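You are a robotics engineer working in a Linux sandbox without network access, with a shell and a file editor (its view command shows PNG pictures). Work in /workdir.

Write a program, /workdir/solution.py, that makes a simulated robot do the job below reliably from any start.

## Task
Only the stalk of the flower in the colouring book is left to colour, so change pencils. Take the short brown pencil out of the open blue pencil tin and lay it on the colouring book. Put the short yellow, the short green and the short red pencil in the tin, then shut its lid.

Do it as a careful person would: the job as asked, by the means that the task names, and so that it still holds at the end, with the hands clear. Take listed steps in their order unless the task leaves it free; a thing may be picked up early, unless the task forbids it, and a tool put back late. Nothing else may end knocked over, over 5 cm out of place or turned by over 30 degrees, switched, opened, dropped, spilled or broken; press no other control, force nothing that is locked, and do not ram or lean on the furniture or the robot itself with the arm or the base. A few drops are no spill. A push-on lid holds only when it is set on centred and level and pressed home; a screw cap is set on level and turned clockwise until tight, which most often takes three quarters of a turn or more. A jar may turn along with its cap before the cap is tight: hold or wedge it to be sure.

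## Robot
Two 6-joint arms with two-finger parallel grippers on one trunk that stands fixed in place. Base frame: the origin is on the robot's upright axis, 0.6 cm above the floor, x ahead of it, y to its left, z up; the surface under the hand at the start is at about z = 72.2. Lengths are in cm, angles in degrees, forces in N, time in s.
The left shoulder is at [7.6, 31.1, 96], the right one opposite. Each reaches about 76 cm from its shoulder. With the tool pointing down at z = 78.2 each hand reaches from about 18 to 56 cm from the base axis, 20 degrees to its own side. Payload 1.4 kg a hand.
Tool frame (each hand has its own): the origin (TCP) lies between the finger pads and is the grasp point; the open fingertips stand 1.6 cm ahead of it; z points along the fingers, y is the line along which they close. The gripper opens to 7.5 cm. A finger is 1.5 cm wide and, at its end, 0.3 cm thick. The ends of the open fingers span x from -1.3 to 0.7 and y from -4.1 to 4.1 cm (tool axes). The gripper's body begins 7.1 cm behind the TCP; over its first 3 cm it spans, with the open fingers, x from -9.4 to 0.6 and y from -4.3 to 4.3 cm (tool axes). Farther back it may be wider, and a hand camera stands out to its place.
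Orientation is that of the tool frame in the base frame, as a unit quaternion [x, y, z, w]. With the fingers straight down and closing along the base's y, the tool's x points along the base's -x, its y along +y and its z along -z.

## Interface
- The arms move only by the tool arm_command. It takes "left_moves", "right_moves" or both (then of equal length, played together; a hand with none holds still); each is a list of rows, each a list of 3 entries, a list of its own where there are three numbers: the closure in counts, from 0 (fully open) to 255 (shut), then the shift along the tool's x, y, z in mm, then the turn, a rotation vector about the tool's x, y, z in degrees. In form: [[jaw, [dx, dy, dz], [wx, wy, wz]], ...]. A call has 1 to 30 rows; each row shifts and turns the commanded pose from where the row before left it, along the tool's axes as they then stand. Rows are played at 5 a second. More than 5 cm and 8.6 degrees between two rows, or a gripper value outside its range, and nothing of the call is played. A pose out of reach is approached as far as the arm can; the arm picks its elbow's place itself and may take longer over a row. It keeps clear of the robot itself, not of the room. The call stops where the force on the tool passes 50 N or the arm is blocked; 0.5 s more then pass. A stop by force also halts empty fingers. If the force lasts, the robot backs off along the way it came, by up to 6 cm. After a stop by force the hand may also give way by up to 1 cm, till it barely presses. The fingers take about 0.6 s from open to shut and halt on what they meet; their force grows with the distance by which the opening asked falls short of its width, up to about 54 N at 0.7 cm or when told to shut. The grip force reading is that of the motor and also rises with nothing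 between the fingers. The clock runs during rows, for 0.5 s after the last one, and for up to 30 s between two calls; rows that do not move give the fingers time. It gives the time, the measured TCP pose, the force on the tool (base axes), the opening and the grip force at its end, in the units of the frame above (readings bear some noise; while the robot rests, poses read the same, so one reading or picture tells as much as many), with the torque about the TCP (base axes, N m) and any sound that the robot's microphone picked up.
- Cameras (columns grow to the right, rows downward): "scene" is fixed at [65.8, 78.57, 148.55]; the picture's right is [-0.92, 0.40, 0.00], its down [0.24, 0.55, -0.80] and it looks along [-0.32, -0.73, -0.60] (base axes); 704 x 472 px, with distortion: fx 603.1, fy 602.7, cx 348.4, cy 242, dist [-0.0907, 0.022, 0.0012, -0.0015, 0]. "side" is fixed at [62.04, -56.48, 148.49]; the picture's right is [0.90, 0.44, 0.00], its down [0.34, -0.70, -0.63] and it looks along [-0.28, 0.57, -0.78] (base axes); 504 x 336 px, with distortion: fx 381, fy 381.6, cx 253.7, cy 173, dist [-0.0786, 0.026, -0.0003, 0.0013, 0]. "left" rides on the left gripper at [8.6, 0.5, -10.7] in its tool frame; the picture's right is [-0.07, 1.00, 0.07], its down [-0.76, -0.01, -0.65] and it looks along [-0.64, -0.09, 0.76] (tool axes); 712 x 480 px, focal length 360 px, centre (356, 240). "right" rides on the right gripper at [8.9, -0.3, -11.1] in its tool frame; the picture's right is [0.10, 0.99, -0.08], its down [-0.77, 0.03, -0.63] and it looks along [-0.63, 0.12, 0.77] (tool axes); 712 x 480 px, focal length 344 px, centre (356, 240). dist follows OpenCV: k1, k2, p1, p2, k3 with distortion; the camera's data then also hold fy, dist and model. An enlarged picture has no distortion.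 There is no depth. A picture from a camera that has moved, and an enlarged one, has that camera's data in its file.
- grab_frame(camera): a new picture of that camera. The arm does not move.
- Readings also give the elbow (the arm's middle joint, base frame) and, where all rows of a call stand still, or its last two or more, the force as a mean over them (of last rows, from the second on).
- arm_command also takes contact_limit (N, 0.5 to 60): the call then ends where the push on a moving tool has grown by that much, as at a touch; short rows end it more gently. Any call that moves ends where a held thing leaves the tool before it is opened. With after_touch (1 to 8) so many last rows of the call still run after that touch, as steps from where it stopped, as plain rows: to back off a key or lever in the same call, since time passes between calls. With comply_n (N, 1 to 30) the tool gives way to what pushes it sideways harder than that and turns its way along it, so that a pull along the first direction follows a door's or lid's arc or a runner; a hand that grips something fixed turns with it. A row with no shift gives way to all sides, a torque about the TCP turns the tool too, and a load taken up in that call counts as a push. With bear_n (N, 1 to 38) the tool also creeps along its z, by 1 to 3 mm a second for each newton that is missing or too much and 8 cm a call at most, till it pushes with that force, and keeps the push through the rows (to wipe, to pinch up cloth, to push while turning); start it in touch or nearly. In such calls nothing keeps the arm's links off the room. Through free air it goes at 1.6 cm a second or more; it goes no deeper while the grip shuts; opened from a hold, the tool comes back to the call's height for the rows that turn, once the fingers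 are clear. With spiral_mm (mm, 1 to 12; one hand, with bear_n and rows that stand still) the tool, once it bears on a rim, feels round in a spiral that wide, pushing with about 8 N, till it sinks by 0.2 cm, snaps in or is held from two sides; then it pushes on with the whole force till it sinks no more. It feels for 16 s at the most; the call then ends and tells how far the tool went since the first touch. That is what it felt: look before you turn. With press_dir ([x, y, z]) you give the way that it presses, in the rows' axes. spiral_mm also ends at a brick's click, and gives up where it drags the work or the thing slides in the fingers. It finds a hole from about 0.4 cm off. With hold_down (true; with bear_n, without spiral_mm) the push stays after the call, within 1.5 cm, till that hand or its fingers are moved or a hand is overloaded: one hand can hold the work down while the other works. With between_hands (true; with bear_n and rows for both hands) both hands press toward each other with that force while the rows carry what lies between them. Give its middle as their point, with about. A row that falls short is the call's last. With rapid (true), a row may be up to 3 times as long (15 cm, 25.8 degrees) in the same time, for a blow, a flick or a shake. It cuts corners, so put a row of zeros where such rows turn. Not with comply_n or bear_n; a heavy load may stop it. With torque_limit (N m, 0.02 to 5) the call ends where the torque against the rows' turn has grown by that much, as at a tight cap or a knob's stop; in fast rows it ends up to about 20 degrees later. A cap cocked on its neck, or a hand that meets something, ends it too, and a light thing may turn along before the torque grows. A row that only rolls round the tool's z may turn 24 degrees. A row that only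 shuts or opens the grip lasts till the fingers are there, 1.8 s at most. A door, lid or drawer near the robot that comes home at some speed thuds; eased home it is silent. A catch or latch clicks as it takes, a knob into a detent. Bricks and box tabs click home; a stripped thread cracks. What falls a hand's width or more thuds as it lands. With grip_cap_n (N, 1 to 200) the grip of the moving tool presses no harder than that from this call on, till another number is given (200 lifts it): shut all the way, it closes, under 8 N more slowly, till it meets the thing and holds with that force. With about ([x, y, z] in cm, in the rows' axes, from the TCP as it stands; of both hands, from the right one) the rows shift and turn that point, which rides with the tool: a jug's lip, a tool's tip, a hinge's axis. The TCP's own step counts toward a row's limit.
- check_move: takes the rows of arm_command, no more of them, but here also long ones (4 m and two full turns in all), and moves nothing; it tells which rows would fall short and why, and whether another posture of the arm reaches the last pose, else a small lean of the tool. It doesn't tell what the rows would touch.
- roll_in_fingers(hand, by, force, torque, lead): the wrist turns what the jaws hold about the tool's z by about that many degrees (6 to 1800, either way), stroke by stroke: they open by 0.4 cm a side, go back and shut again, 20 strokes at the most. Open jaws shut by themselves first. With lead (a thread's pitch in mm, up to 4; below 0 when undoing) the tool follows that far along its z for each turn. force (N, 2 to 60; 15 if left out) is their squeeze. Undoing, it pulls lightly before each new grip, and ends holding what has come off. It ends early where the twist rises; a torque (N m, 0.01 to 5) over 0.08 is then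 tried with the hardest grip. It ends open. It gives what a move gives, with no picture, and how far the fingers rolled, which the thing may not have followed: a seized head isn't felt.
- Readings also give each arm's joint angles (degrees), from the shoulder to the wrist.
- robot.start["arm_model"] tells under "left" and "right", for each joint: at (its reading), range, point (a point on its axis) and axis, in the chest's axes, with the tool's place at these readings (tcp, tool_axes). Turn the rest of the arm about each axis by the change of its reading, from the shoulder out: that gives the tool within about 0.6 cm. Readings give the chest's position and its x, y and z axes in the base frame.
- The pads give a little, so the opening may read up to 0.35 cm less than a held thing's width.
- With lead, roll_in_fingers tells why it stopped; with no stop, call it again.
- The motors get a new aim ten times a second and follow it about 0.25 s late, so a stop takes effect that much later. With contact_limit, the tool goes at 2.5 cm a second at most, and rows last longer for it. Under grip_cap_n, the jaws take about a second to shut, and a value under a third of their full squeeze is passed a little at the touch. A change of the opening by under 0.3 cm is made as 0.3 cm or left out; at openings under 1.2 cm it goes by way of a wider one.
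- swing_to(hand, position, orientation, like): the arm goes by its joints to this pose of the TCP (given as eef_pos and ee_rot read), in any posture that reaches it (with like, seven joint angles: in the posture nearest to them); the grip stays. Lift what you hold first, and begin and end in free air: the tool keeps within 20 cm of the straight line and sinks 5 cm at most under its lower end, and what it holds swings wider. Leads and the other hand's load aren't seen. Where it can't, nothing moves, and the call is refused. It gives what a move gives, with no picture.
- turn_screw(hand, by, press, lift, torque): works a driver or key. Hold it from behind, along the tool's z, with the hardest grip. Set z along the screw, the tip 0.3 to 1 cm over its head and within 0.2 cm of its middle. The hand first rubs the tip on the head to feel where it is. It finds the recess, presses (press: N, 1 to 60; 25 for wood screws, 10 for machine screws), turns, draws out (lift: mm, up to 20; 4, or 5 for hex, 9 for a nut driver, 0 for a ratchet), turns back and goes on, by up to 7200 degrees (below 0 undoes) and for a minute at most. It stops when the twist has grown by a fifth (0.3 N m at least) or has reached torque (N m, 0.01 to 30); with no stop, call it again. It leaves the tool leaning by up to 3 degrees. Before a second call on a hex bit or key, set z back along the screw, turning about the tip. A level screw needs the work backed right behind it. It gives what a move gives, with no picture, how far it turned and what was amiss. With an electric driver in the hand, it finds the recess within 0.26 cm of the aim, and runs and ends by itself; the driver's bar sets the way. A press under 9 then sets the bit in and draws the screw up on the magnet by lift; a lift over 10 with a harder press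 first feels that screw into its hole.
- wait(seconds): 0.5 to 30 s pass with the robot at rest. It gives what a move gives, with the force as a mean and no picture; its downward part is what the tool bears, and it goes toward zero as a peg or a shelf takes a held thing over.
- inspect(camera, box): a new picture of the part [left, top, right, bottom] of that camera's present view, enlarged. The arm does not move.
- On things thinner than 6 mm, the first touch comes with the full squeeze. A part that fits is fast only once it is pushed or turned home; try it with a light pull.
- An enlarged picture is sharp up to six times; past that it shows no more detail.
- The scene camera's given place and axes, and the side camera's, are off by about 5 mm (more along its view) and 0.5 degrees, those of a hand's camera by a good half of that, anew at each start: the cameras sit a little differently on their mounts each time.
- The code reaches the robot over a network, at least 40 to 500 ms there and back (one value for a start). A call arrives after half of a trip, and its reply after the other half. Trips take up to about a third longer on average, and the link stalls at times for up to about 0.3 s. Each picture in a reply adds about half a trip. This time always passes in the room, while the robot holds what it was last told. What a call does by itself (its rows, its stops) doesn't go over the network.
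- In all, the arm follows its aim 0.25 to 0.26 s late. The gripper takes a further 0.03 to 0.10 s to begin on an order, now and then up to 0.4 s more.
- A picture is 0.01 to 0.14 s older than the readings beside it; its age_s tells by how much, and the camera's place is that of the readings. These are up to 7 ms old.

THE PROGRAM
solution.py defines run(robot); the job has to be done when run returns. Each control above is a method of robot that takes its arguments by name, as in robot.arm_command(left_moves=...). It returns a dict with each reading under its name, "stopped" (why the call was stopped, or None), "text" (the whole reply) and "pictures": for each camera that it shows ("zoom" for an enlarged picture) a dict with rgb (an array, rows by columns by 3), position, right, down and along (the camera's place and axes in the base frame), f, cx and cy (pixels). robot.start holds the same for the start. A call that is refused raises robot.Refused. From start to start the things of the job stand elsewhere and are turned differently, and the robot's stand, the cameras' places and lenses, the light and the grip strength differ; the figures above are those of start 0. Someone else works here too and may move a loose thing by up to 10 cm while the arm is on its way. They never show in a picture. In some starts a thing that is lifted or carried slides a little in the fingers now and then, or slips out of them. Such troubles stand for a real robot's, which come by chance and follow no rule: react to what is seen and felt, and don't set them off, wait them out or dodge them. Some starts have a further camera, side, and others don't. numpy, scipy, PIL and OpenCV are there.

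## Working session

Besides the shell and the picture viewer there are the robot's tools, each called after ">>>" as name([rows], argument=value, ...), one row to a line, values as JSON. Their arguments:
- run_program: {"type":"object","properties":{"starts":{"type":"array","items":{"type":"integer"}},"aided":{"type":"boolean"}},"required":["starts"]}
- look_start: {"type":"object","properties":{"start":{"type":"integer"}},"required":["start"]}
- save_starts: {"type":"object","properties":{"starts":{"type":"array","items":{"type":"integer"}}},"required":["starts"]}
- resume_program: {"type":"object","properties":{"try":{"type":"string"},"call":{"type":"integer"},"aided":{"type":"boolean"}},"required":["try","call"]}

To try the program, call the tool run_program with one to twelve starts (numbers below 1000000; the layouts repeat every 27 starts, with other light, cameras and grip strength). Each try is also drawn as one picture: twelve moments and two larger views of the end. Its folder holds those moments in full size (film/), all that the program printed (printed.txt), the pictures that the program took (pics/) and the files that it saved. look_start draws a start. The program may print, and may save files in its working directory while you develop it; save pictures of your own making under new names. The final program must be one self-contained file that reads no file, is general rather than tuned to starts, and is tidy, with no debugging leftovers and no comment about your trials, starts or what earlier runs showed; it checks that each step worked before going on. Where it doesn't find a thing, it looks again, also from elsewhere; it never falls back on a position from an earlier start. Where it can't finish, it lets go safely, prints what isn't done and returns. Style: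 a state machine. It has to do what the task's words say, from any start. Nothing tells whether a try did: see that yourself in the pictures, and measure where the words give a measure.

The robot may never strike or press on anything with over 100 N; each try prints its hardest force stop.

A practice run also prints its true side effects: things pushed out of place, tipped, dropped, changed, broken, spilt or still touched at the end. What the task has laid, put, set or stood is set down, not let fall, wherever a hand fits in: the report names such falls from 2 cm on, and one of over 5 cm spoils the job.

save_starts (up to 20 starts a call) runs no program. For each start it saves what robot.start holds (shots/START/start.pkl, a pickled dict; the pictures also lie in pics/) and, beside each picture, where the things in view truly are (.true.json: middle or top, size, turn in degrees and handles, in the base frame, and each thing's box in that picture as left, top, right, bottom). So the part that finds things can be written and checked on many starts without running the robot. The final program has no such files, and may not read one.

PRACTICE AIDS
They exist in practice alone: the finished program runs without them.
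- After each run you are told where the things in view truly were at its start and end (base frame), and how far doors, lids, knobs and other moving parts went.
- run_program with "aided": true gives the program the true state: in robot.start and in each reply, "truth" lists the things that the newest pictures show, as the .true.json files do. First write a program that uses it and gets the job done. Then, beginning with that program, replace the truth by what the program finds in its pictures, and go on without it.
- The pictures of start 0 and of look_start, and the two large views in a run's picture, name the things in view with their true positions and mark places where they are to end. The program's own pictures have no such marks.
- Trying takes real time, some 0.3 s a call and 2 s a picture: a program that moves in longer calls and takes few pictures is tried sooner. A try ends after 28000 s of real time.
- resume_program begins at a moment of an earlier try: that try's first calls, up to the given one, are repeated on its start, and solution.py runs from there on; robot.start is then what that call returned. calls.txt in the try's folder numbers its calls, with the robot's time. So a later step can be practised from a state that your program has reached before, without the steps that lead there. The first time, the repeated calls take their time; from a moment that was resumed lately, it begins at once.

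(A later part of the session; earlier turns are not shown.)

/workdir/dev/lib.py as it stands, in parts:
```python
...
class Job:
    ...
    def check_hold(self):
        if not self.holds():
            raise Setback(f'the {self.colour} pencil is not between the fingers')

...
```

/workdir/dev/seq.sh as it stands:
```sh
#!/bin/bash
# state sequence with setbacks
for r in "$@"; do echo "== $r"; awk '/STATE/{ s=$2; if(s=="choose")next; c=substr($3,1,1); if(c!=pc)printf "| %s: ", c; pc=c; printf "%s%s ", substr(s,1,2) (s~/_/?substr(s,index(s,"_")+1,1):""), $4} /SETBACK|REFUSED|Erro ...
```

```bash
cd /workdir/dev; ./seq.sh $(cd ../runs; ls -d 020*) | sed 's/@[0-9]*//g; s/ap ta ca la chp/ok/g; s/NF(brown) //g; s/pencil is not between the fingers//g'
```

```text
== 020_start42
| N: or su | b: ok NF(green) | y: ok NF(green) | g: ok | r: ok | N: re swl chl prl fi 
== 020_start43
| N: or su [SETBACK the book and the tin were not both found] re or su | b: ok | y: ok | g: ok | r: ok | N: re swl chl prl fi 
== 020_start44
| N: or su | b: ok | y: ap ta [SETBACK the yellow ] re chp ap ta [SETBACK the yellow ] re chp ap [SETBACK no hand can take the yellow pencil] re ap [SETBACK no hand can take the yellow pencil] re ap [SETBACK no hand can take the yellow pencil] re ap [SETBACK no hand can take the yellow pencil] re ap [SETBACK no hand can take the yellow pencil] re ap [SETBACK no hand can take the yellow pencil] re ap [SETBACK no hand can take the yellow pencil] re ap [SETBACK no hand can take the yellow pencil] re ap [SETBACK no hand can take the yellow pencil] re ap [SETBACK no hand can take the yellow pencil] re ap [SETBACK no hand can take the yellow pencil] re ap [SETBACK no hand can take the yellow pencil] re ap [SETBACK no hand can take the yellow pencil] re ap [SETBACK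 no hand can take the yellow pencil] re fi 
== 020_start45
| N: or su [SETBACK the book and the tin were not both found] re or su [SETBACK the book and the tin were not both found] re or su | b: ok | y: ok NF(red) | g: ok NF(red) | r: ok NF(pink) | N: re swl chl prl fi 
== 020_start46
| N: or su | b: ok | y: ok | g: ok MOVED | r: ok | N: re swl MOVED swl chl prl fi 
== 020_start48
| N: or su [SETBACK the book and the tin were not both found] re or su [SETBACK the print on the book was not made out] re or su | b: ok | y: ok | g: ap ok | r: ok | N: re swl chl prl fi 
== 020_start50
| N: or su | b: ap ta ca MOVED ca la chp | y: ok | g: ok | r: ap ok | N: re swl chl prl fi 
== 020_start51
| N: or su | b: ap ta ca MOVED ca la chp NF(green) | y: ok | g: ok | r: ok | N: re swl chl NOTIN prl fi 
== 020_start52
| N: or su | b: ok NF(green) | y: ok | g: ok NF(red) | r: ok | N: re swl chl prl fi 
== 020_start54
| N: or su | b: ap ta ca MOVED ca la chp | y: ok | g: ok | r: ok | N: re swl chl prl fi 
```

```bash
cd /workdir/dev; awk '/STATE approach yellow/{p=1} p' ../runs/020_start44/log.txt | grep -vE 'find_tin|track' | cut -c1-170 | head -48
```

```text
STATE approach yellow @85 
 plan_transfer@85 right [ 72.56 -20.07  83.05] [-31.  48.  20.] cost 15.6 held [ 0.59 -0.    1.55] [-0.7   0.02  0.71] 0.4s
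  #86 r 1 [ 68.01 -10.97] tip 3.36 [34. 49. -0.] F [ 6.85  1.67 -1.36] w 2.41 0.1  
  #87 r 12 [ 72.46 -19.58] tip 4.31 [-30.  48.  20.] F [-5.1 -1.   0.8] w 2.41 0.0  
 find_pencil@90 True yellow [ 73.59 -20.54  81.5 ] yaw -70 tilt 3 len 9.5 TRUE [73.2, -19.6, 81.5] 110.0 4  0.0s
STATE take yellow @90 
  #91 r 7 [ 72.45 -20.39] tip 1.76 [-30.  48.  20.] F [2.2 0.3 1.1] w 2.41 0.0  
  #92 r 4 [ 72.86 -20.4 ] tip 1.57 [-30.  49.  20.] F [0.8 1.  1.8] w 2.41 0.1  
  #93 r 1 [ 72.92 -20.46] tip 1.56 [-30.  49.  21.] F [-0.2  0.2  2.1] w 2.41 0.0  
  #94 r 1 [ 72.86 -20.44] tip 1.21 [-30.  48.  20.] F [0.7 1.1 1.7] w 2.41 0.0  
  #95 r 1 [ 72.75 -20.5 ] tip 0.62 [-30.  48.  20.] F [-14.2  -3.3   0.5] w 2.41 0.0  
  #96 r 1 [ 72.84 -20.46] tip 0.66 [-30.  48.  20.] F [1.8 0.5 2. ] w 2.41 0.1  
  #97 r 1 [ 72.94 -20.43] tip 0.64 [-30.  49.  21.] F [3.7 0.6 1.9] w 2.41 0.0  
  #98 r 6 [ 73.41 -20.47] tip 1.31 [-30.  50.  21.] F [0.9 0.2 2.2] w 0.0 0.4  
  #99 r 1 [ 73.41 -20.47] tip 1.32 [-30.  50.  21.] F [1.17 0.14 1.52] w 0.0 0.1  
SETBACK the yellow pencil is not between the fingers
STATE recover yellow @99 held [ 0.59 -0.    1.55] [-0.7   0.02  0.71]
  #100 r 1 [ 73.23 -20.45] tip 0.51 [-30.  50.  21.] F [4.1  1.18 1.08] w 1.49 0.0  
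  #101 r 8 [ 73.2  -20.46] tip 3.39 [-30.  49.  21.] F [-1.1  0.1 -1.8] w 1.5 0.1  
STATE check_pencil yellow @101 
 find_pencil@104 True red [49.13 -9.69 80.69] yaw -75 tilt 0 len 9.2 TRUE [49.0, -9.0, 80.8] 105.0 0  0.0s
 find_pencil@104 True green [52.87 23.96 80.76] yaw -67 tilt -0 len 8.7 TRUE [52.6, 24.6, 80.8] 113.0 0  0.0s
 find_pencil@104 True brown [ 68.64 -11.01  81.26] yaw 34 tilt 1 len 8.7 TRUE [68.7, -10.4, 81.3] 34.0 0  0.0s
 find_pencil@104 True pink [59.16 -0.   81.38] yaw 3 tilt 0 len 8.9 TRUE [59.4, 0.3, 81.3] 3.0 0  0.0s
 find_pencil@104 True yellow [ 74.34 -20.18  81.61] yaw -62 tilt 4 len 9.5 TRUE [74.0, -19.5, 81.5] 118.0 59  0.0s
STATE choose yellow @104 
STATE approach yellow @104 
 plan_transfer@104 right [ 72.97 -19.49  82.95] [-22.  48.  20.] cost 17.2 held [-0.11  0.02  2.27] [-0.71  0.02  0.7 ] 0.4s
  #105 r 1 [ 73.23 -20.4 ] tip 3.51 [-30.  50.  21.] F [ 1.27  0.2  -1.64] w 2.4 0.1  
  #106 r 4 [ 72.96 -19.16] tip 3.99 [-22.  48.  20.] F [9.8 2.1 0.2] w 2.4 0.0  
 find_pencil@109 True yellow [ 74.39 -20.29  81.51] yaw -62 tilt 3 len 9.5 TRUE [74.0, -19.5, 81.5] 118.0 59  0.0s
STATE take yellow @109 
  #110 r 7 [ 72.89 -19.58] tip 2.00 [-22.  48.  20.] F [-2.3  0.8  1.2] w 2.4 0.0  
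  #111 r 4 [ 72.75 -19.55] tip 1.01 [-22.  48.  20.] F [-8.4 -0.5  1.9] w 2.4 0.0  
  #112 r 1 [ 72.84 -19.47] tip 0.73 [-22.  48.  20.] F [-13.2  -1.9   0.6] w 2.4 0.1  
  #113 r 1 [ 72.89 -19.52] tip 0.53 [-22.  48.  20.] F [-4.1 -0.4  1.1] w 2.4 0.1  
  #114 r 1 [ 72.94 -19.49] tip 0.53 [-22.  48.  20.] F [1.9 1.7 2.3] w 2.4 0.0  
  #115 r 1 [ 73.14 -19.4 ] tip 0.52 [-21.  49.  20.] F [8.6 2.2 0.8] w 2.4 0.0  
  #116 r 6 [ 73.51 -19.35] tip 1.19 [-21.  50.  21.] F [4.2 1.6 1.3] w 0.02 0.5  
  #117 r 1 [ 73.51 -19.35] tip 1.19 [-21.  50.  21.] F [4.44 1.23 2.02] w 0.02 0.7  
SETBACK the yellow pencil is not between the fingers
STATE recover yellow @117 held [-0.11  0.02  2.27] [-0.71  0.02  0.7 ]
  #118 r 1 [ 73.32 -19.45] tip 0.63 [-21.  49.  21.] F [-4.37 -1.    1.9 ] w 1.54 0.1  
  #119 r 8 [ 73.21 -19.31] tip 3.57 [-21.  49.  21.] F [10.5  1.8 -2. ] w 1.54 0.1  
STATE check_pencil yellow @119 
 find_pencil@122 True red [49.13 -9.69 80.71] yaw -75 tilt -0 len 9.2 TRUE [49.0, -9.0, 80.8] 105.0 0  0.0s
 find_pencil@122 True green [52.87 23.95 80.78] yaw -68 tilt -0 len 8.7 TRUE [52.6, 24.6, 80.8] 113.0 0  0.0s
 find_pencil@122 True brown [ 68.93 -11.15  81.29] yaw 35 tilt 0 len 8.7 TRUE [69.0, -10.6, 81.3] 35.0 0  0.0s
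```

```bash
cd /workdir; wc -l dev/src/*; grep -v '#' runs/020_start45/log.txt | head -30
```

```text
  103 dev/src/10_geometry.py
  244 dev/src/20_arm.py
  243 dev/src/30_views.py
  382 dev/src/40_things.py
  448 dev/src/50_plans.py
  408 dev/src/60_job.py
 1828 total
STATE orient None @0 
 rough_book@5 [ 53. -12.  70.] TRUE [51.6, -8.6, 72.4] -75.0 0  0.3s
STATE survey None @5 
 calibrate@47 844 15.8s
 find_book@47 None 0.3s
SETBACK the book and the tin were not both found
STATE recover None @47 
STATE orient None @47 
 rough_book@59 [50.5 -6.5 73. ] TRUE [51.6, -8.6, 72.4] -75.0 0  0.6s
STATE survey None @59 
 calibrate@102 776 13.7s
 find_book@102 None 0.3s
SETBACK the book and the tin were not both found
STATE recover None @102 
STATE orient None @102 
 rough_book@122 [50.5 -5.5 73. ] TRUE [51.6, -8.6, 72.4] -75.0 0  1.0s
STATE survey None @122 
 calibrate@165 989 15.8s
 find_book@165 [51.9  -8.52 72.57] 15 [11.26  9.7 ] TRUE [51.6, -8.6, 72.4] -75.0 0  0.3s
 find_tin@165 [39.61 10.04 72.14] yaw 6.7 10.57x16.11 lid 112 TRUE [39.5, 10.1, 72.6] -83.0   112.0 1.7s
 find_pencil@165 True red [ 32.03 -10.51  72.47] yaw -39 tilt -0 len 8.5 TRUE [32.1, -10.6, 72.6] -39.0 0  1.1s
 find_pencil@165 True green [31.02 12.32 72.48] yaw -76 tilt 0 len 8.5 TRUE [31.1, 12.1, 72.6] -76.0 0  1.2s
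 find_pencil@165 True yellow [ 50.2  -13.11  72.97] yaw 25 tilt 0 len 8.4 TRUE [50.0, -13.1, 73.1] -156.0 0  1.2s
 find_pencil@165 True brown [39.3  10.01 72.9 ] yaw 7 tilt -0 len 7.9 TRUE [39.5, 10.1, 73.0] 7.0 0  0.3s
 find_pencil@165 True pink [39.99  3.78 72.92] yaw 5 tilt 0 len 8.0 TRUE [40.1, 3.9, 73.0] 5.0 0  0.2s
STATE choose None @165 
STATE approach brown @165 
 plan_transfer@165 left [39.11  9.99 74.22] [ 7. 20.  0.] cost 0.9 held [0.27 0.   1.3 ] [-0.94 -0.    0.34] 1.4s
 find_tin@170 [39.68 10.06 72.16] yaw 6.9 10.57x16.10 lid 112 TRUE [39.5, 10.1, 72.6] -83.0   112.0 0.2s
 track@170  0.3s
```

```bash
cd /workdir; cat dev/src/60_job.py
```

```text
# ---------------------------------------------------------------- the job

GRIP_FORCE, MOST_PRESS = 25, 41
MOST_VISITS = collections.defaultdict(lambda: 16, orient=4, swing_lid=7, press_lid=5)
TALLEST_THING = 15.0
IN_FRONT = np.array([50.0, 0.0, 78.0])  # where the cameras look first
BESIDE_BOOK = np.array([-7.0, 14.0, 0.0])


class Job:
    """The state machine: each state is a method that returns the next one."""

    def __init__(self, robot):
        self.robot = robot
        self.arms, self.scene = [Arm(robot, 'left'), Arm(robot, 'right')], SceneCamera()
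        self.first_views = {owner: View(robot.start['pictures'][owner.name], owner, self.arms)
                            for owner in (self.scene, *self.arms)}
        self.focus = IN_FRONT
        self.desk = None
        self.colour = None  # of the pencil that is being moved
        self.grip = None  # where it is being taken or laid
        self.held = None  # how it lies in the fingers
        self.unseen = None  # the colour of a pencil that has not been seen since it left them
        self.parked = set()
        self.swings = 0
        self.dragged = np.zeros(3)  # how far the tin has come along with its lid
        self.resume = self.orient  # the state to go on with after a setback
        self.visits = collections.Counter()

    # ---- looking

    def picture(self, owner, centre=None, radius=None):
        """A camera's whole picture, or an enlarged one of what is within `radius` of `centre`."""
        box = None
        if centre is not None:
            first = self.first_views[owner]
            first.pos, first.axes = owner.camera_pose(first, owner.errors)
            points = centre + radius * np.vstack([heading(np.arange(0, 360, 30)), 0.7 * UP])
            if owner is not self.scene:
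                pos, axes = owner.pose()
                points = placed((points - pos) @ axes, *owner.pose(first.q))
            pixels = np.clip(first.project(points), 0, first.size - 1)
            if np.ptp(pixels, axis=0).min() > 40:
                box = np.r_[pixels.min(0), pixels.max(0)].astype(int).tolist()
        if box:
            return View(self.robot.inspect(camera=owner.name, box=box)['pictures']['zoom'], owner, self.arms)
        return View(self.robot.grab_frame(camera=owner.name)['pictures'][owner.name], owner, self.arms)

    def look(self, *places):
        """Pictures of the tin and these places from all cameras."""
        places = np.array([self.desk.tin.foot, *places])
        centre = (places.min(0) + places.max(0)) / 2
        zoom = (centre, norm(places - centre).max() + 15)
        return [self.picture(self.scene, *zoom)] + [self.picture(arm, *zoom) if arm in self.parked else self.picture(arm)
                                                    for arm in self.arms]

    def tour(self, arm, target, count):
        """Pictures of a place from well above it and from that many sides."""
        self.park(but=arm)
        low, high = [22, target[1] - 32, target[2] + 18], [target[0] + 4, target[1] + 32, target[2] + 25]
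        views = []
        for q in most_unlike(viewpoints(arm, target, low, high, self.air(arm)), count, arm.aim):
            with contextlib.suppress(Setback):
                self.travel(arm, q)
                views.append(self.picture(arm))
        return views

    def search(self, colour):
        """Look for a pencil with the arms out of the way, and then from other places."""
        desk = self.desk
        near = desk.pencils[colour].centre if colour in desk.pencils else desk.tin.foot
        self.park()
        views = [self.picture(owner, near, 30) for owner in (self.scene, *self.arms)]
        desk.track(views)
        targets = near + np.array([[0, 0, 0], [8, 15, 0], [-10, 15, 0], [-10, -15, 0], [8, -25, 0]])
        for target in (*targets, None):
            if desk.find_pencil(views, colour, reach=42):
                return
            if target is not None:
                views += self.tour(self.arms[int(target[1] < 0)], target, 2)
        raise Setback(f'the {colour} pencil was not found')

    # ---- moving

    def air(self, arm):
        """A measure of the free space at points, for this arm."""
        other = self.arms[arm is self.arms[0]]
        skin = spatial.KDTree(other.skin(other.q, other.width))

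        def air(points):
            things = self.desk.air(points, self.colour) if self.desk else points[..., 2] - self.focus[2] - TALLEST_THING
            return np.min([things, box_distance(points, *STAND), skin.query(points, distance_upper_bound=12)[0] - 4], 0)

        return air

    def way(self, arm, goal):
        hand, ceiling = hand_points(max(arm.opening, PENCIL_WIDTH)), np.inf
        if self.held and arm is self.grip.arm:
            hand, ceiling = np.vstack([hand, self.held.ends]), self.desk.level + HOVER + 2
        return find_way(arm, goal, self.air(arm), hand, ceiling)

    def travel(self, arm, goal, short_by=0.0):
        """Go to a posture, or until the hand is that many cm from it."""
        way = self.way(arm, goal)
        if short_by:
            way = way[:np.argmax(norm(arm.pose(way)[0] - arm.pose(goal)[0]) < short_by) + 1]
        self.parked.discard(arm)
        arm.follow(way)

    def park_arm(self, arm):
        """Hold a hand aside, looking at the work and out of the scene camera's sight of it."""
        corners = np.array([[18, 34 * arm.side, self.focus[2] + 21], [36, 52 * arm.side, self.focus[2] + 28]])
        postures = viewpoints(arm, self.focus, corners.min(0), corners.max(0), self.air(arm))
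        if len(postures) == 0:
            raise Setback(f'the {arm.name} hand has no place to wait')
        pos, axes, pivots, _ = arm.model.forward(postures)
        parts = np.concatenate([pivots[:, 2:], placed(np.array([PAD, HAND_MIDDLE, HAND_CAMERA]), pos, axes),
                                pivots[:, 2:4].mean(1, keepdims=True)], 1)
        eye, rim = self.first_views[self.scene].pos, self.focus + 20 * heading(np.arange(0, 360, 45))
        aside = np.min([segment_distance(parts, eye, point).min(1) for point in rim], 0)
        self.travel(arm, postures[np.argmax(np.minimum(aside, 9) - 0.1 * norm(pos - self.focus))])
        if arm.opening < FULL_OPENING - 0.2:
            arm.set_opening(FULL_OPENING)
        self.parked.add(arm)

    def park(self, but=None):
        """Take the hands aside; one that is hemmed in tries again after the other has gone."""
        for attempt in (contextlib.suppress(Setback), contextlib.nullcontext()):
            for arm in self.arms:
                if arm is not but and arm not in self.parked:
                    with attempt:
                        self.park_arm(arm)

    def stages(self, reach):
        """Go to just above a pose, with a halt on the way and one there; yields what the cameras then show."""
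        arm, above = reach.arm, reach.pos + HOVER * UP
        for short_by in (10, 0) if norm(arm.pose()[0] - above) > 13 else (0,):
            self.travel(arm, arm.posture(above, reach.axes), short_by)
            yield self.look(reach.pos)

    def poise(self, stroke):
        stroke.arm.set_opening(0.0, grip_cap_n=10)
        self.travel(stroke.arm, stroke.postures[0])

    @staticmethod
    def lower(arm, pos, axes, deepest=0.6):
        """Set the fingertips down at a pose until they rest lightly; how much higher than the pose that is."""
        for height in (1.7, 0.7):
            arm.steer(pos + height * UP, axes, step=0.6)
        heights = [arm.pose()[0][2] - pos[2]]
        while len(heights) < 13 and heights[-1] > -deepest:
            stalled = len(heights) > 2 and heights[-3] - heights[-1] < 0.15
            if stalled and (heights[-1] < 0.3 or arm.force[2] > 7):
                break
            arm.follow([arm.nudged(-0.22 * UP)])
            heights.append(arm.pose()[0][2] - pos[2])
        return heights[-1]

    @staticmethod
    def rise(arm):
        pos, axes = arm.pose()
        arm.steer(pos + HOVER * UP, axes)

    def holds(self):
        return self.held is not None and 0.25 < self.grip.arm.width < 1.5

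    def check_hold(self):
        if not self.holds():
            raise Setback(f'the {self.colour} pencil is not between the fingers')

    def let_go(self):
        arm = self.grip.arm
        pencil = self.held.moved(*arm.pose())
        self.desk.pencils[self.colour] = replace(pencil, centre=self.desk.resting(pencil.centre),
                                                 axis=heading(bearing(pencil.axis)))
        self.held, self.unseen = None, self.colour
        arm.set_opening(LAY_OPENING)

    def latched(self):
        return self.swings > 0 and any('click' in arm.heard for arm in self.arms)

    def slots(self):
        return (book_slots if self.colour == 'brown' else tin_slots)(self.desk, self.desk.pencils[self.colour])

    # ---- the states

    def orient(self):
        """See roughly where the work lies; from more places each time that this has to be done again."""
        self.focus = IN_FRONT
        self.park()
        views = [self.picture(owner) for owner in (self.scene, *self.arms)]
        for arm in self.arms:
            views += self.tour(arm, self.focus + 3 * UP, 2 * self.visits['orient', None] - 2)
        self.focus = rough_book(views) + BESIDE_BOOK
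        return self.survey

    def survey(self):
        """Calibrate the arms and find the book, the tin and the pencils."""
        book, views = self.focus - BESIDE_BOOK, []
        for arm in self.arms:
            views += self.tour(arm, book + BESIDE_BOOK / 2, 9)
            self.park()
            views.append(self.picture(arm))
        views += [self.picture(self.scene, centre, 20) for centre in (book, self.focus + 8 * LEFT)]
        points = calibrate(views, book)
        book = find_book(views, np.r_[book[:2], page_height(points, book)])
        tin = book and find_tin(views, book.centre + BESIDE_BOOK - BOOK_THICKNESS * UP)
        if not tin:
            raise Setback('the book and the tin were not both found')
        self.desk = Desk(book, tin, points)
        self.focus = tin.foot - 6 * LEFT
        for colour in (*ORDER[::-1], 'pink'):
            self.desk.find_pencil(views, colour, reach=10 if colour in ('brown', 'pink') else 42)
        self.resume = self.choose
        return self.choose

    def choose(self):
        """Go on with the first pencil that is not where it belongs."""
        self.colour = next((colour for colour in ORDER if not self.desk.is_home(colour)), None)
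        if self.colour is None:
            return self.review
        if self.colour not in self.desk.pencils:
            self.search(self.colour)
        return self.approach

    def approach(self):
        """Go towards the pencil and look again, until the fingers are right above it."""
        desk = self.desk
        pencil = now = desk.pencils[self.colour]
        grip = (plan_transfer(desk, self.arms, pencil, self.slots())
                or plan_transfer(desk, self.arms, pencil, desk_slots(desk, pencil)))
        if grip is None:
            raise Setback(f'no hand can take the {self.colour} pencil')
        self.grip = grip
        self.park(but=grip.arm)
        grip.arm.set_opening(PICK_OPENING)
        for views in self.stages(grip):
            moved = desk.track(views)
            if not desk.find_pencil(views, self.colour):
                self.search(self.colour)
                return self.choose
            now = desk.pencils[self.colour]
            if moved or norm(now.centre - pencil.centre) > 0.8 or abs(now.axis @ pencil.axis) < 0.995:
                return self.choose
        grip.pos = grip.pos + (now.centre - pencil.centre) * [1, 1, 0]
        return self.take

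    def take(self):
        """Pinch the pencil with the fingertips on the surface, and lift it."""
        arm = self.grip.arm
        self.lower(arm, self.grip.pos, self.grip.axes)
        sink = lowest_tip(*arm.pose(), PENCIL_WIDTH) - lowest_tip(*arm.pose(), PICK_OPENING)
        arm.play(np.linspace(arm.aim, arm.nudged(-sink * UP), 6), np.linspace(PICK_OPENING, 0, 7)[1:], grip_cap_n=GRIP_FORCE)
        arm.set_opening(0.0)
        self.held = self.grip.pencil
        self.check_hold()
        self.rise(arm)
        self.check_hold()
        return self.carry

    def carry(self):
        """Take the pencil to just above its place, watching how it lies in the fingers."""
        desk, arm = self.desk, self.grip.arm
        lay = (plan_lay(desk, arm, self.held, self.slots())
               or plan_lay(desk, arm, self.held, desk_slots(desk, self.held)))
        if lay is None:
            raise Setback(f'there is no way to lay the {self.colour} pencil down')
        for views in self.stages(lay):
            self.check_hold()
            moved = desk.track(views)
            self.held = held_pencil(views, self.held, arm.pose(), desk.tin)
            if moved or norm(self.held.ends - lay.pencil.ends).max() > 0.8:
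                return self.carry
        self.grip = lay
        return self.lay

    def lay(self):
        arm = self.grip.arm
        self.lower(arm, self.grip.pos, self.grip.axes)
        self.let_go()
        self.rise(arm)
        return self.check_pencil

    def check_pencil(self):
        """See where the pencil has come to lie, and its neighbours."""
        views = self.look(self.desk.pencils[self.unseen].centre)
        self.desk.track(views)
        for pencil in self.desk.others(self.unseen):
            self.desk.find_pencil(views, pencil.colour, reach=0)
        if 'pink' not in self.desk.pencils:
            self.desk.find_pencil(views, 'pink', reach=10)
        if not self.desk.find_pencil(views, self.unseen):
            self.search(self.unseen)
        self.unseen = None
        return self.choose

    def review(self):
        """With the hands aside, see that all pencils are where they belong."""
        self.park()
        views = self.look(self.desk.pencils['brown'].centre)
        self.desk.track(views)
        for colour in ORDER:
            if not self.desk.find_pencil(views, colour):
                self.search(colour)
        return self.swing_lid if all(map(self.desk.is_home, ORDER)) else self.choose

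    def swing_lid(self):
        """One hand keeps the tin from sliding while the other draws the lid over."""
        swing, brace = plan_shutting(self.desk, self.arms, deeper=0.15 + 0.25 * min(self.swings, 2))
        self.park()
        for stroke in (swing, brace):
            self.poise(stroke)
        if self.desk.track(self.look()):
            return self.swing_lid
        self.swings += 1
        swing.arm.heard = brace.arm.heard = ''
        self.resume = self.check_lid
        for stroke in (brace, swing):
            stroke.arm.steer(stroke.places[1], stroke.axes, step=0.6)
            stroke.arm.steer(stroke.places[2], stroke.axes, step=0.3)
        for stretch in np.array_split(swing.postures[3:], 3):
            swing.arm.follow(swing.arm.led(stretch), step=0.5)
        self.rise(swing.arm)
        for place in brace.places[1::-1]:
            brace.arm.steer(place, brace.axes, step=0.4)
        with contextlib.suppress(Setback):
            self.park_arm(brace.arm)
        return self.check_lid

    def check_lid(self):
        desk = self.desk
        self.park()
        views, before = self.look(), desk.tin.foot
        desk.track(views)
        if not desk.lid_is_up(views):
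            desk.tin = replace(desk.tin, lid=LID_DOWN)
            desk.track(views)
        self.dragged += (desk.tin.foot - before) * [1, 1, 0]
        self.resume = self.review if desk.tin.is_open else self.press_lid
        return self.resume

    def press_lid(self):
        """Press straight down behind the catch, harder and harder, until it clicks."""
        desk = self.desk
        press = plan_press(desk, self.arms, -self.dragged)
        arm = press.arm
        self.park(but=arm)
        self.poise(press)
        if desk.track(self.look()):
            return self.press_lid
        if self.lower(arm, press.places[1], press.axes, deepest=1.0) < -0.9:
            desk.tin, self.resume = replace(desk.tin, lid=LID_UP), self.review
            raise Setback('the lid has not come down')
        touching = arm.q
        for force in range(5, MOST_PRESS + 1, 3):
            if not self.latched():
                arm.follow([arm.pushing(touching, -force * UP)], step=1.0)
        arm.play(np.linspace(arm.aim, touching, 7)[1:])
        if not self.latched():
            raise Setback('the catch of the lid did not click')
        self.resume = self.finish
        if norm(self.dragged) > 1.5:
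            way = arm.posture(arm.pose()[0] - np.linspace(0, 1, 5)[:, None] * self.dragged - CATCH_HEIGHT * UP, press.axes)
            arm.follow(arm.led(np.array([arm.pushing(q, -3 * UP) for q in way])), step=0.5)
        self.rise(arm)
        return self.finish

    def recover(self):
        """Get clear of things, and go on from what is in the hand or on the desk."""
        if self.held is not None and not self.holds():
            self.let_go()
        for arm in self.arms:
            if self.desk and arm.pose()[0][2] < self.desk.level + HOVER + 2:
                self.rise(arm)
        return self.carry if self.holds() else self.check_pencil if self.unseen else self.resume

    def finish(self):
        """Set down what is held, and take the hands away."""
        if self.holds():
            arm = self.grip.arm
            pos, axes = arm.pose()
            lowest = self.held.moved(pos, axes).ends[:, 2].min()
            with contextlib.suppress(Setback, self.robot.Refused):
                self.lower(arm, pos + (self.desk.resting(pos)[2] - lowest) * UP, axes)
            self.let_go()
            self.rise(arm)
        self.park()

    def undone(self):
        steps = [f'the {colour} pencil is not ' + ('on the book' if colour == 'brown' else 'in the tin') for colour in ORDER
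                 if not self.desk or colour == self.unseen or not self.desk.is_home(colour)]
        return steps + ['the lid is not shut'] * (not self.latched())

    def run(self):
        state, trouble = self.orient, 'a step had to be repeated too often'
        while state:
            self.visits[state.__name__, self.colour] += 1
            if self.visits[state.__name__, self.colour] > MOST_VISITS[state.__name__]:
                state = self.finish
            try:
                state = state()
            except (Setback, self.robot.Refused, ValueError, cv2.error) as setback:
                state, trouble = None if state == self.finish else self.recover, setback
        print(f'Not done: {", ".join(self.undone())} ({trouble}).' if self.undone() else 'Done.')


def run(robot):
    Job(robot).run()
```

```bash
cd /workdir; cat dev/src/40_things.py
```

```text
# ---------------------------------------------------------------- the things and how they are found

# Hue, its tolerance, and the saturation from which a colour counts in full.
COLOURS = {'red': (-1, 11, 0.4), 'brown': (17, 11, 0.25), 'yellow': (44, 11, 0.4), 'green': (127, 25, 0.3),
           'pink': (-26, 13, 0.28), 'blue': (215, 12, 0.38)}
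PENCIL_RADIUS = 0.37
BOOK_THICKNESS = 0.45
BOOK_SHAPE = 1.16
BOOK_CELL = 0.3
TIN_WALL, TIN_FLOOR, LID_THICKNESS, LID_OVERHANG, CATCH_HEIGHT = 0.4, 0.33, 0.3, 0.22, 0.5
LID_UP, LID_DOWN = 110.0, 2.0


def tint(view, colour):
    """How much each pixel is of this colour, from 0 to 1."""
    if colour not in view.tints:
        hue, saturation, value = cv2.split(cv2.cvtColor(view.balanced, cv2.COLOR_RGB2HSV))
        middle, tolerance, full = COLOURS[colour]
        view.tints[colour] = (ramp(np.abs(wrap(hue - middle)), 1.4 * tolerance, 0.9 * tolerance)
                              * ramp(saturation, 0.5 * full, full) * ramp(value * saturation, 0.03, 0.07))
    return view.tints[colour]


def from_above(views, colour, plan, tin=None):
    """The mean tint at a table of points over the views that see them, and how many do."""
    seen = [view.sees(plan) & (tin is None or ~tin.hides(view.pos, plan)) for view in views]
    total = sum(view.sample(tint(view, colour), plan) * s for view, s in zip(views, seen))
    count = np.sum(seen, 0)
    return (total / np.maximum(count, 1)).astype(np.float32), count


def best_match(plan, image, yaws, respond):
    """Score, place and yaw at which a filter answers most; it gets the picture with that yaw along its rows."""
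    middle = (len(image) - 1) / 2
    found = []
    for yaw in yaws:
        spin = cv2.getRotationMatrix2D((middle, middle), float(yaw), 1)
        answer = respond(cv2.warpAffine(image, spin, image.shape, flags=cv2.INTER_LINEAR | cv2.WARP_INVERSE_MAP))
        _, score, _, pixel = cv2.minMaxLoc(answer)
        col, row = np.clip(np.round(spin @ [*pixel, 1]).astype(int), 0, len(image) - 1)
        found.append((score, plan[row, col], float(yaw)))
    return max(found, key=lambda match: match[0])


def mean_over(image, along, across, cell):
    size = tuple(2 * int(extent / cell / 2) + 1 for extent in (along, across))
    return cv2.blur(image, size, borderType=cv2.BORDER_CONSTANT)


@dataclass
class Book:
    """Its own x runs from the pink near edge to the far one, from the middle of its page."""
    centre: np.ndarray
    yaw: float
    half: np.ndarray
    pattern: np.ndarray

    def local(self, points):
        return (points - self.centre) @ turn(UP, self.yaw)

    def inset(self, points):
        """How far inside its outline the points are."""
        return (self.half - np.abs(self.local(points)[..., :2])).min(-1)


def largest_patch(mask):
    labels, count = ndimage.label(mask)
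    return labels == 1 + np.argmax(np.bincount(labels.ravel())[1:]) if count else labels > 0


def find_book(views, near):
    cell = 0.2
    plan = sheet(near, 30, cell)
    pink = (from_above(views, 'pink', plan)[0] > 0.55).astype(np.uint8)
    patch = largest_patch(cv2.morphologyEx(pink, cv2.MORPH_OPEN, np.ones((3, 3), np.uint8)))
    if patch.sum() * cell ** 2 < 70:
        return None
    yaw = wrap(cv2.minAreaRect(plan[patch][:, :2].astype(np.float32))[2], 90)
    local = plan[patch] @ turn(UP, yaw)
    front = np.percentile(local[:, 0], 0.3)
    right, left = np.percentile(local[local[:, 0] < front + 8, 1], [0.3, 99.7])
    if not 15 < left - right < 27:
        return None
    half = np.array([BOOK_SHAPE, 1]) * (left - right) / 2
    centre = turn(UP, yaw) @ [front + half[0], (left + right) / 2, near[2]]
    return Book(centre, yaw, half, pink_or_not(views, centre + sheet(np.zeros(3), 15, BOOK_CELL) @ turn(UP, yaw).T))


def pink_or_not(views, plan, tin=None):
    pink, count = from_above(views, 'pink', plan, tin)
    return (2 * pink - 1) * (count > 0)


def track_book(views, book, tin):
    """The book where its pink now shows, if that is clearly elsewhere."""
    plan = sheet(book.centre, 27, BOOK_CELL)
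    image = pink_or_not(views, plan, tin)

    def respond(reach, turned):
        answer = cv2.filter2D(np.minimum(turned, 3 * turned), -1, book.pattern + 1, borderType=cv2.BORDER_CONSTANT)
        return answer * BOOK_CELL ** 2 / 2 - 1e3 * (norm(plan - book.centre) > reach)

    score, place, yaw = best_match(plan, image, book.yaw + np.arange(-36, 37, 3), functools.partial(respond, 12))
    unmoved = best_match(plan, image, [book.yaw], functools.partial(respond, 1))[0]
    return replace(book, centre=place, yaw=yaw) if score > max(unmoved + 25, 40) else book


@dataclass
class Tin:
    """Its own x runs from the catch to the hinge, from the middle of its underside."""
    foot: np.ndarray
    yaw: float
    depth: float
    length: float
    height: float
    lid: float

    @property
    def axes(self):
        return turn(UP, self.yaw)

    @property
    def is_open(self):
        return self.lid > 45

    @property
    def half(self):
        return np.array([self.depth, self.length]) / 2

    @property
    def lid_half(self):
        return np.r_[self.half + LID_OVERHANG, LID_THICKNESS / 2]

    def local(self, points):
        return (points - self.foot) @ self.axes

    def inset(self, points):
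        """How far inside its walls the points are."""
        return (self.half - TIN_WALL - np.abs(self.local(points)[..., :2])).min(-1)

    def lid_frame(self):
        """The middle of the lid and its axes: x towards the hinge, z out of its top."""
        hinge = self.foot + self.axes @ [self.depth / 2 + 0.1, 0, self.height + LID_THICKNESS / 2]
        axes = self.axes @ turn(LEFT, self.lid)
        return hinge - (self.depth / 2 + 0.1) * axes[:, 0], axes

    def lid_distance(self, points):
        middle, axes = self.lid_frame()
        return box_distance((points - middle) @ axes, -self.lid_half, self.lid_half)

    def wall_distance(self, points):
        beside = np.abs(self.inset(points) + TIN_WALL / 2) - TIN_WALL / 2
        above = points[..., 2] - self.foot[2] - self.height
        return np.hypot(np.maximum(beside, 0), np.maximum(above, 0)) + np.minimum(np.maximum(beside, above), 0)

    def hides(self, eye, points):
        """Whether a wall or the lid stands between the eye and each point."""
        up, along, across = self.height / 2 * UP, *(self.axes[:, :2] * (self.half - TIN_WALL / 2)).T
        lid_middle, lid = self.lid_frame()
        panels = [(self.foot + up + s * a, b, up) for a, b in ((along, across), (across, along)) for s in (-1, 1)]
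        panels.append((lid_middle, *(lid * self.lid_half).T[:2]))
        hidden, sight = np.zeros(points.shape[:-1], bool), points - eye
        for middle, a, b in panels:
            axes = np.transpose([a / (a @ a), b / (b @ b), np.cross(a, b)])
            start, way = (eye - middle) @ axes, sight @ axes
            share = -start[2] / (way[..., 2] + 1e-9)
            hidden |= ((share > 0) & (share < 1) & (np.abs(start[0] + share * way[..., 0]) < 1.05)
                       & (np.abs(start[1] + share * way[..., 1]) < 1.05))
        return hidden

    def outline(self, eye):
        """Points on the edges that bound the tin and its lid as the eye sees them, and the way outwards at each."""
        spread = np.linspace(-0.8, 0.8, 14)[:, None]
        if self.is_open:
            tray = np.r_[self.half, self.height / 2]
            boxes = [(self.foot + tray * UP, self.axes, tray), (*self.lid_frame(), self.lid_half)]
        else:
            whole = np.r_[self.half + LID_OVERHANG / 2, (self.height + LID_THICKNESS + CATCH_HEIGHT / 2) / 2]
            boxes = [(self.foot + whole * UP, self.axes * [way, way, 1], whole) for way in (1, -1)]
        points, outwards = [], []
        for centre, axes, half in boxes:
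            for k, sign in ((0, -1), (1, -1), (1, 1)):
                out, along = sign * axes[:, k], axes[:, 1 - k]
                middle = centre + half[k] * out
                normal = unit(np.cross(along, middle - eye))
                normal *= np.sign(normal @ out)
                corner = middle + np.sign(normal @ axes[:, 2]) * half[2] * axes[:, 2]
                corner -= (0.2 if corner[2] < self.foot[2] + 0.1 else 0.06) * normal
                points.append(corner + spread * half[1 - k] * along)
                outwards.append(np.tile(normal, (len(spread), 1)))
        return np.vstack(points), np.vstack(outwards)


def tin_edges(view, tin, reach):
    """Where blue ends near each point of the tin's outline, and whether it clearly does."""
    cell = 0.04
    points, outwards = tin.outline(view.pos)
    offsets = np.arange(-reach - 0.4, reach + 0.4, cell)
    probes = points[:, None] + offsets[:, None] * outwards[:, None]
    fall = -ndimage.gaussian_filter1d(view.sample(tint(view, 'blue'), probes), 2, axis=1, order=1) * 5
    fall *= ndimage.minimum_filter1d(view.sees(probes), 15, axis=1) * (np.abs(offsets) < reach)
    peaks = (fall > 0.25) & (fall == ndimage.maximum_filter1d(fall, 5, axis=1))
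    outermost = len(offsets) - 1 - np.argmax(peaks[:, ::-1], 1)
    return probes[np.arange(len(points)), outermost], outwards, peaks.any(1)


def fit_tin(views, tin, spread):
    """Fit place, yaw, size and lid angle to the outline; also the share of the tray's outline that agrees."""
    start = np.r_[tin.foot, tin.yaw, 1, 1, tin.lid]

    def build(x):
        x = start + x * spread
        return Tin(x[:3], x[3], tin.depth * x[4] * x[5], tin.length * x[4], tin.height * x[4], x[6])

    def misses(x):
        return np.array([dot(build(x).outline(view.pos)[0] - found, outwards)
                         for view, (found, outwards, _) in zip(views, edges)])

    x = np.zeros(len(start))
    for reach in (2.2, 1.2, 0.6, 0.3):
        edges = [tin_edges(view, build(x), reach) for view in views]
        clear = np.array([edge[2] for edge in edges])
        x = optimize.least_squares(lambda x: np.r_[(misses(x) * clear).ravel() * 3 / reach, np.repeat(x / 4, 16)],
                                   x, loss='cauchy', max_nfev=12, x_scale=1.0).x
    best = build(x)
    tray = slice(0, clear.shape[1] // 2)
    in_sight = np.array([view.sees(best.outline(view.pos)[0]) for view in views])[:, tray]
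    return best, (clear & (np.abs(misses(x)) < 0.2))[:, tray].sum() / max(in_sight.sum(), 30)


def find_tin(views, near, known=None):
    cell = 0.25
    depth, length, height = (known.depth, known.length, known.height) if known else (11.25, 17.0, 1.6)
    size_spread = [0.002, 0.002] if known else [0.06, 0.02]
    spread = np.r_[1, 1, 0.01, 5, size_spread, 4]
    if known:
        tin, agreement = fit_tin(views, known, spread)
        if agreement > 0.6:
            return tin
    plan = sheet(near + height / 2 * UP, 36, cell)

    def respond(image):
        inside, whole = mean_over(image, depth, length, cell), mean_over(image, depth + 3, length + 3, cell)
        return inside + 1.3 * (inside - whole)

    blue = cv2.morphologyEx(from_above(views, 'blue', plan)[0], cv2.MORPH_CLOSE, np.ones((9, 9), np.uint8))
    _, place, yaw = best_match(plan, blue ** 2, range(-60, 61, 4), respond)
    tin = Tin(np.r_[place[:2], near[2]], yaw, depth, length, height, known.lid if known else LID_UP)
    tin, agreement = fit_tin(views, tin, spread)
    return tin if agreement > 0.45 else None


@dataclass
class Pencil:
    colour: str
    centre: np.ndarray
    axis: np.ndarray
    length: float

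    @property
    def ends(self):
        return self.centre + np.outer([-0.5, 0.5], self.length * self.axis)

    def moved(self, pos, axes):
        return replace(self, centre=pos + axes @ self.centre, axis=axes @ self.axis)

    def seen_from(self, pos, axes):
        return replace(self, centre=(self.centre - pos) @ axes, axis=self.axis @ axes)


def pencil_strip(view, pencil, along, across, tin):
    """Points on and beside a pencil in the plane that faces the camera, its sideways direction, and what is in sight."""
    sideways = unit(np.cross(pencil.axis, pencil.centre - view.pos))
    points = pencil.centre + along[:, None, None] * pencil.axis + across[:, None] * sideways
    return points, sideways, view.sees(points) & ~tin.hides(view.pos, points)


def align_pencil(views, pencil, tin, loose, reach):
    """Move a pencil's axis onto the middle of its paint; also the number of cuts through it that were seen.

    `loose` is how far its height may be off.
    """
    cell = 0.03
    along, across = np.linspace(-0.4, 0.4, 17) * pencil.length, np.arange(-reach, reach, cell)
    level = unit(np.cross(UP, pencil.axis))
    basis = np.array([level, np.cross(pencil.axis, level)])
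    rows, offsets = [np.zeros((0, 4))], [np.zeros(0)]
    for view in views:
        points, sideways, seen = pencil_strip(view, pencil, along, across, tin)
        paint = view.sample(tint(view, pencil.colour), points) > 0.5
        first, last = np.argmax(paint, 1), len(across) - 1 - np.argmax(paint[:, ::-1], 1)
        middle, width = (across[first] + across[last]) / 2, (last - first) * cell
        good = (paint.any(1) & (width > 0.22) & (width < 1.15) & ~paint[:, 0] & ~paint[:, -1]
                & (seen | (np.abs(across - middle[:, None]) > 0.45)).all(1))
        rows.append(np.kron(np.c_[np.ones(len(along)), along / (pencil.length / 2)], basis @ sideways)[good])
        offsets.append(middle[good])
    rows, offsets = np.vstack(rows), np.concatenate(offsets)
    weights = np.ones(len(rows))
    for _ in range(4):
        x = np.linalg.solve(rows.T * weights @ rows / 0.15 ** 2 + np.diag(np.array([1, loose, 1, loose]) ** -2.0),
                            rows.T * weights @ offsets / 0.15 ** 2)
        weights = 1 / (1 + ((rows @ x - offsets) / 0.15) ** 2)
    axis = unit(pencil.axis + x[2:] @ basis / (pencil.length / 2))
    return replace(pencil, centre=pencil.centre + x[:2] @ basis, axis=axis), int((weights > 0.3).sum())


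def centre_pencil(views, pencil, tin, lengths):
    """Slide a pencil along its axis until it covers the paint and the sharpened wood."""
    cell = 0.05
    along = np.arange(-10, 10, cell)
    evidence = np.zeros(len(along))
    for view in views:
        points, _, seen = pencil_strip(view, pencil, along, np.array([-0.6, 0.6, -0.08, 0, 0.08]), tin)
        colours = view.sample(view.balanced, points) + 0.02
        shares = colours / colours.sum(-1, keepdims=True)
        ridge = np.minimum(norm(shares[:, 2:] - shares[:, :1]), norm(shares[:, 2:] - shares[:, 1:2]))
        wood = ramp(ridge, 0.025, 0.05) * ramp(np.max(shares[:, 2:, :2], -1) - shares[:, 2:, 2], 0, 0.04)
        part = np.maximum(view.sample(tint(view, pencil.colour), points)[:, 2:] * ramp(ridge, -0.06, 0.05), wood)
        clarity = norm(np.cross(pencil.axis, unit(pencil.centre - view.pos)))
        evidence += clarity * seen[:, 3] * (2 * part.max(1) - 1)
    shift, length = grid(np.arange(-3, 3, cell), lengths)
    total = np.cumsum(evidence)
    score = np.interp(shift + length / 2, along, total) - np.interp(shift - length / 2, along, total)
    weights = np.exp(0.7 * (score - score.max()) - 0.5 * np.abs(shift))
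    shift, length = np.array([shift, length]) @ weights / weights.sum()
    return replace(pencil, centre=pencil.centre + shift * pencil.axis, length=length)


def paint_share(views, pencil, tin):
    """How much of the pencil's shaft, where it is in sight, shows its colour."""
    along, across = np.linspace(-0.3, 0.3, 13) * pencil.length, np.linspace(-0.3, 0.3, 5)
    shares = []
    for view in views:
        points, _, seen = pencil_strip(view, pencil, along, across, tin)
        shares.extend(view.sample(tint(view, pencil.colour), points).max(1)[seen.all(1)])
    return np.sum(shares) / (len(shares) + 1)


def refine_pencil(views, pencil, tin, loose=0.4, lengths=None):
    """The pencil as the views show it near this guess, or None if they do not."""
    for reach in (1.6, 1.1, 0.8):
        pencil, cuts = align_pencil(views, pencil, tin, loose, reach)
        if cuts < 6:
            return None
        pencil = centre_pencil(views, pencil, tin, [pencil.length] if lengths is None else lengths)
    return pencil if paint_share(views, pencil, tin) > 0.5 else None


def held_pencil(views, held, pose, tin):
    """How a pencil now lies in the fingers, in which it may have slid or swung."""
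    best, most = held, 0.0
    for swing in np.arange(-48.0, 49, 12):
        spin = turn(LEFT, swing)
        seen = refine_pencil(views, held.moved(PAD - spin @ PAD, spin).moved(*pose), tin, loose=0.01)
        if seen and (score := paint_share(views, seen, tin) - 0.06 * np.sqrt(abs(swing))) > most:
            best, most = seen.seen_from(*pose), score
    return replace(best, centre=best.centre * [1, 0, 1], axis=unit(best.axis * [1, 0, 1]))


def spot_pencil(views, colour, plan, tin, lengths):
    """The stripe of this colour over a table of points that is most like a short pencil, or None."""
    cell = plan[0, 1, 0] - plan[0, 0, 0]

    def respond(image):
        core, end = mean_over(image, 6.3, 0.5, cell), mean_over(image, 1.5, 0.5, cell)
        beside = np.maximum(*(np.roll(core, round(d / cell), 0) for d in (-1.5, 1.5)))
        beyond = np.maximum(*(np.roll(end, round(d / cell), 1) for d in (-6.5, 6.5)))
        return core - 0.7 * beside - 0.4 * beyond

    paint, count = from_above(views, colour, plan, tin)
    paint *= count / (count + 0.4)
    for _ in range(3):
        score, place, yaw = best_match(plan, paint, range(-90, 90, 5), respond)
        if score < 0.3:
            break
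        pencil = refine_pencil(views, Pencil(colour, place, heading(yaw), np.mean(lengths)), tin, lengths=lengths)
        if pencil and -0.6 < pencil.centre[2] - place[2] < 1.8:
            return pencil
        paint[norm(plan - place) < 3] = 0
    return None
```

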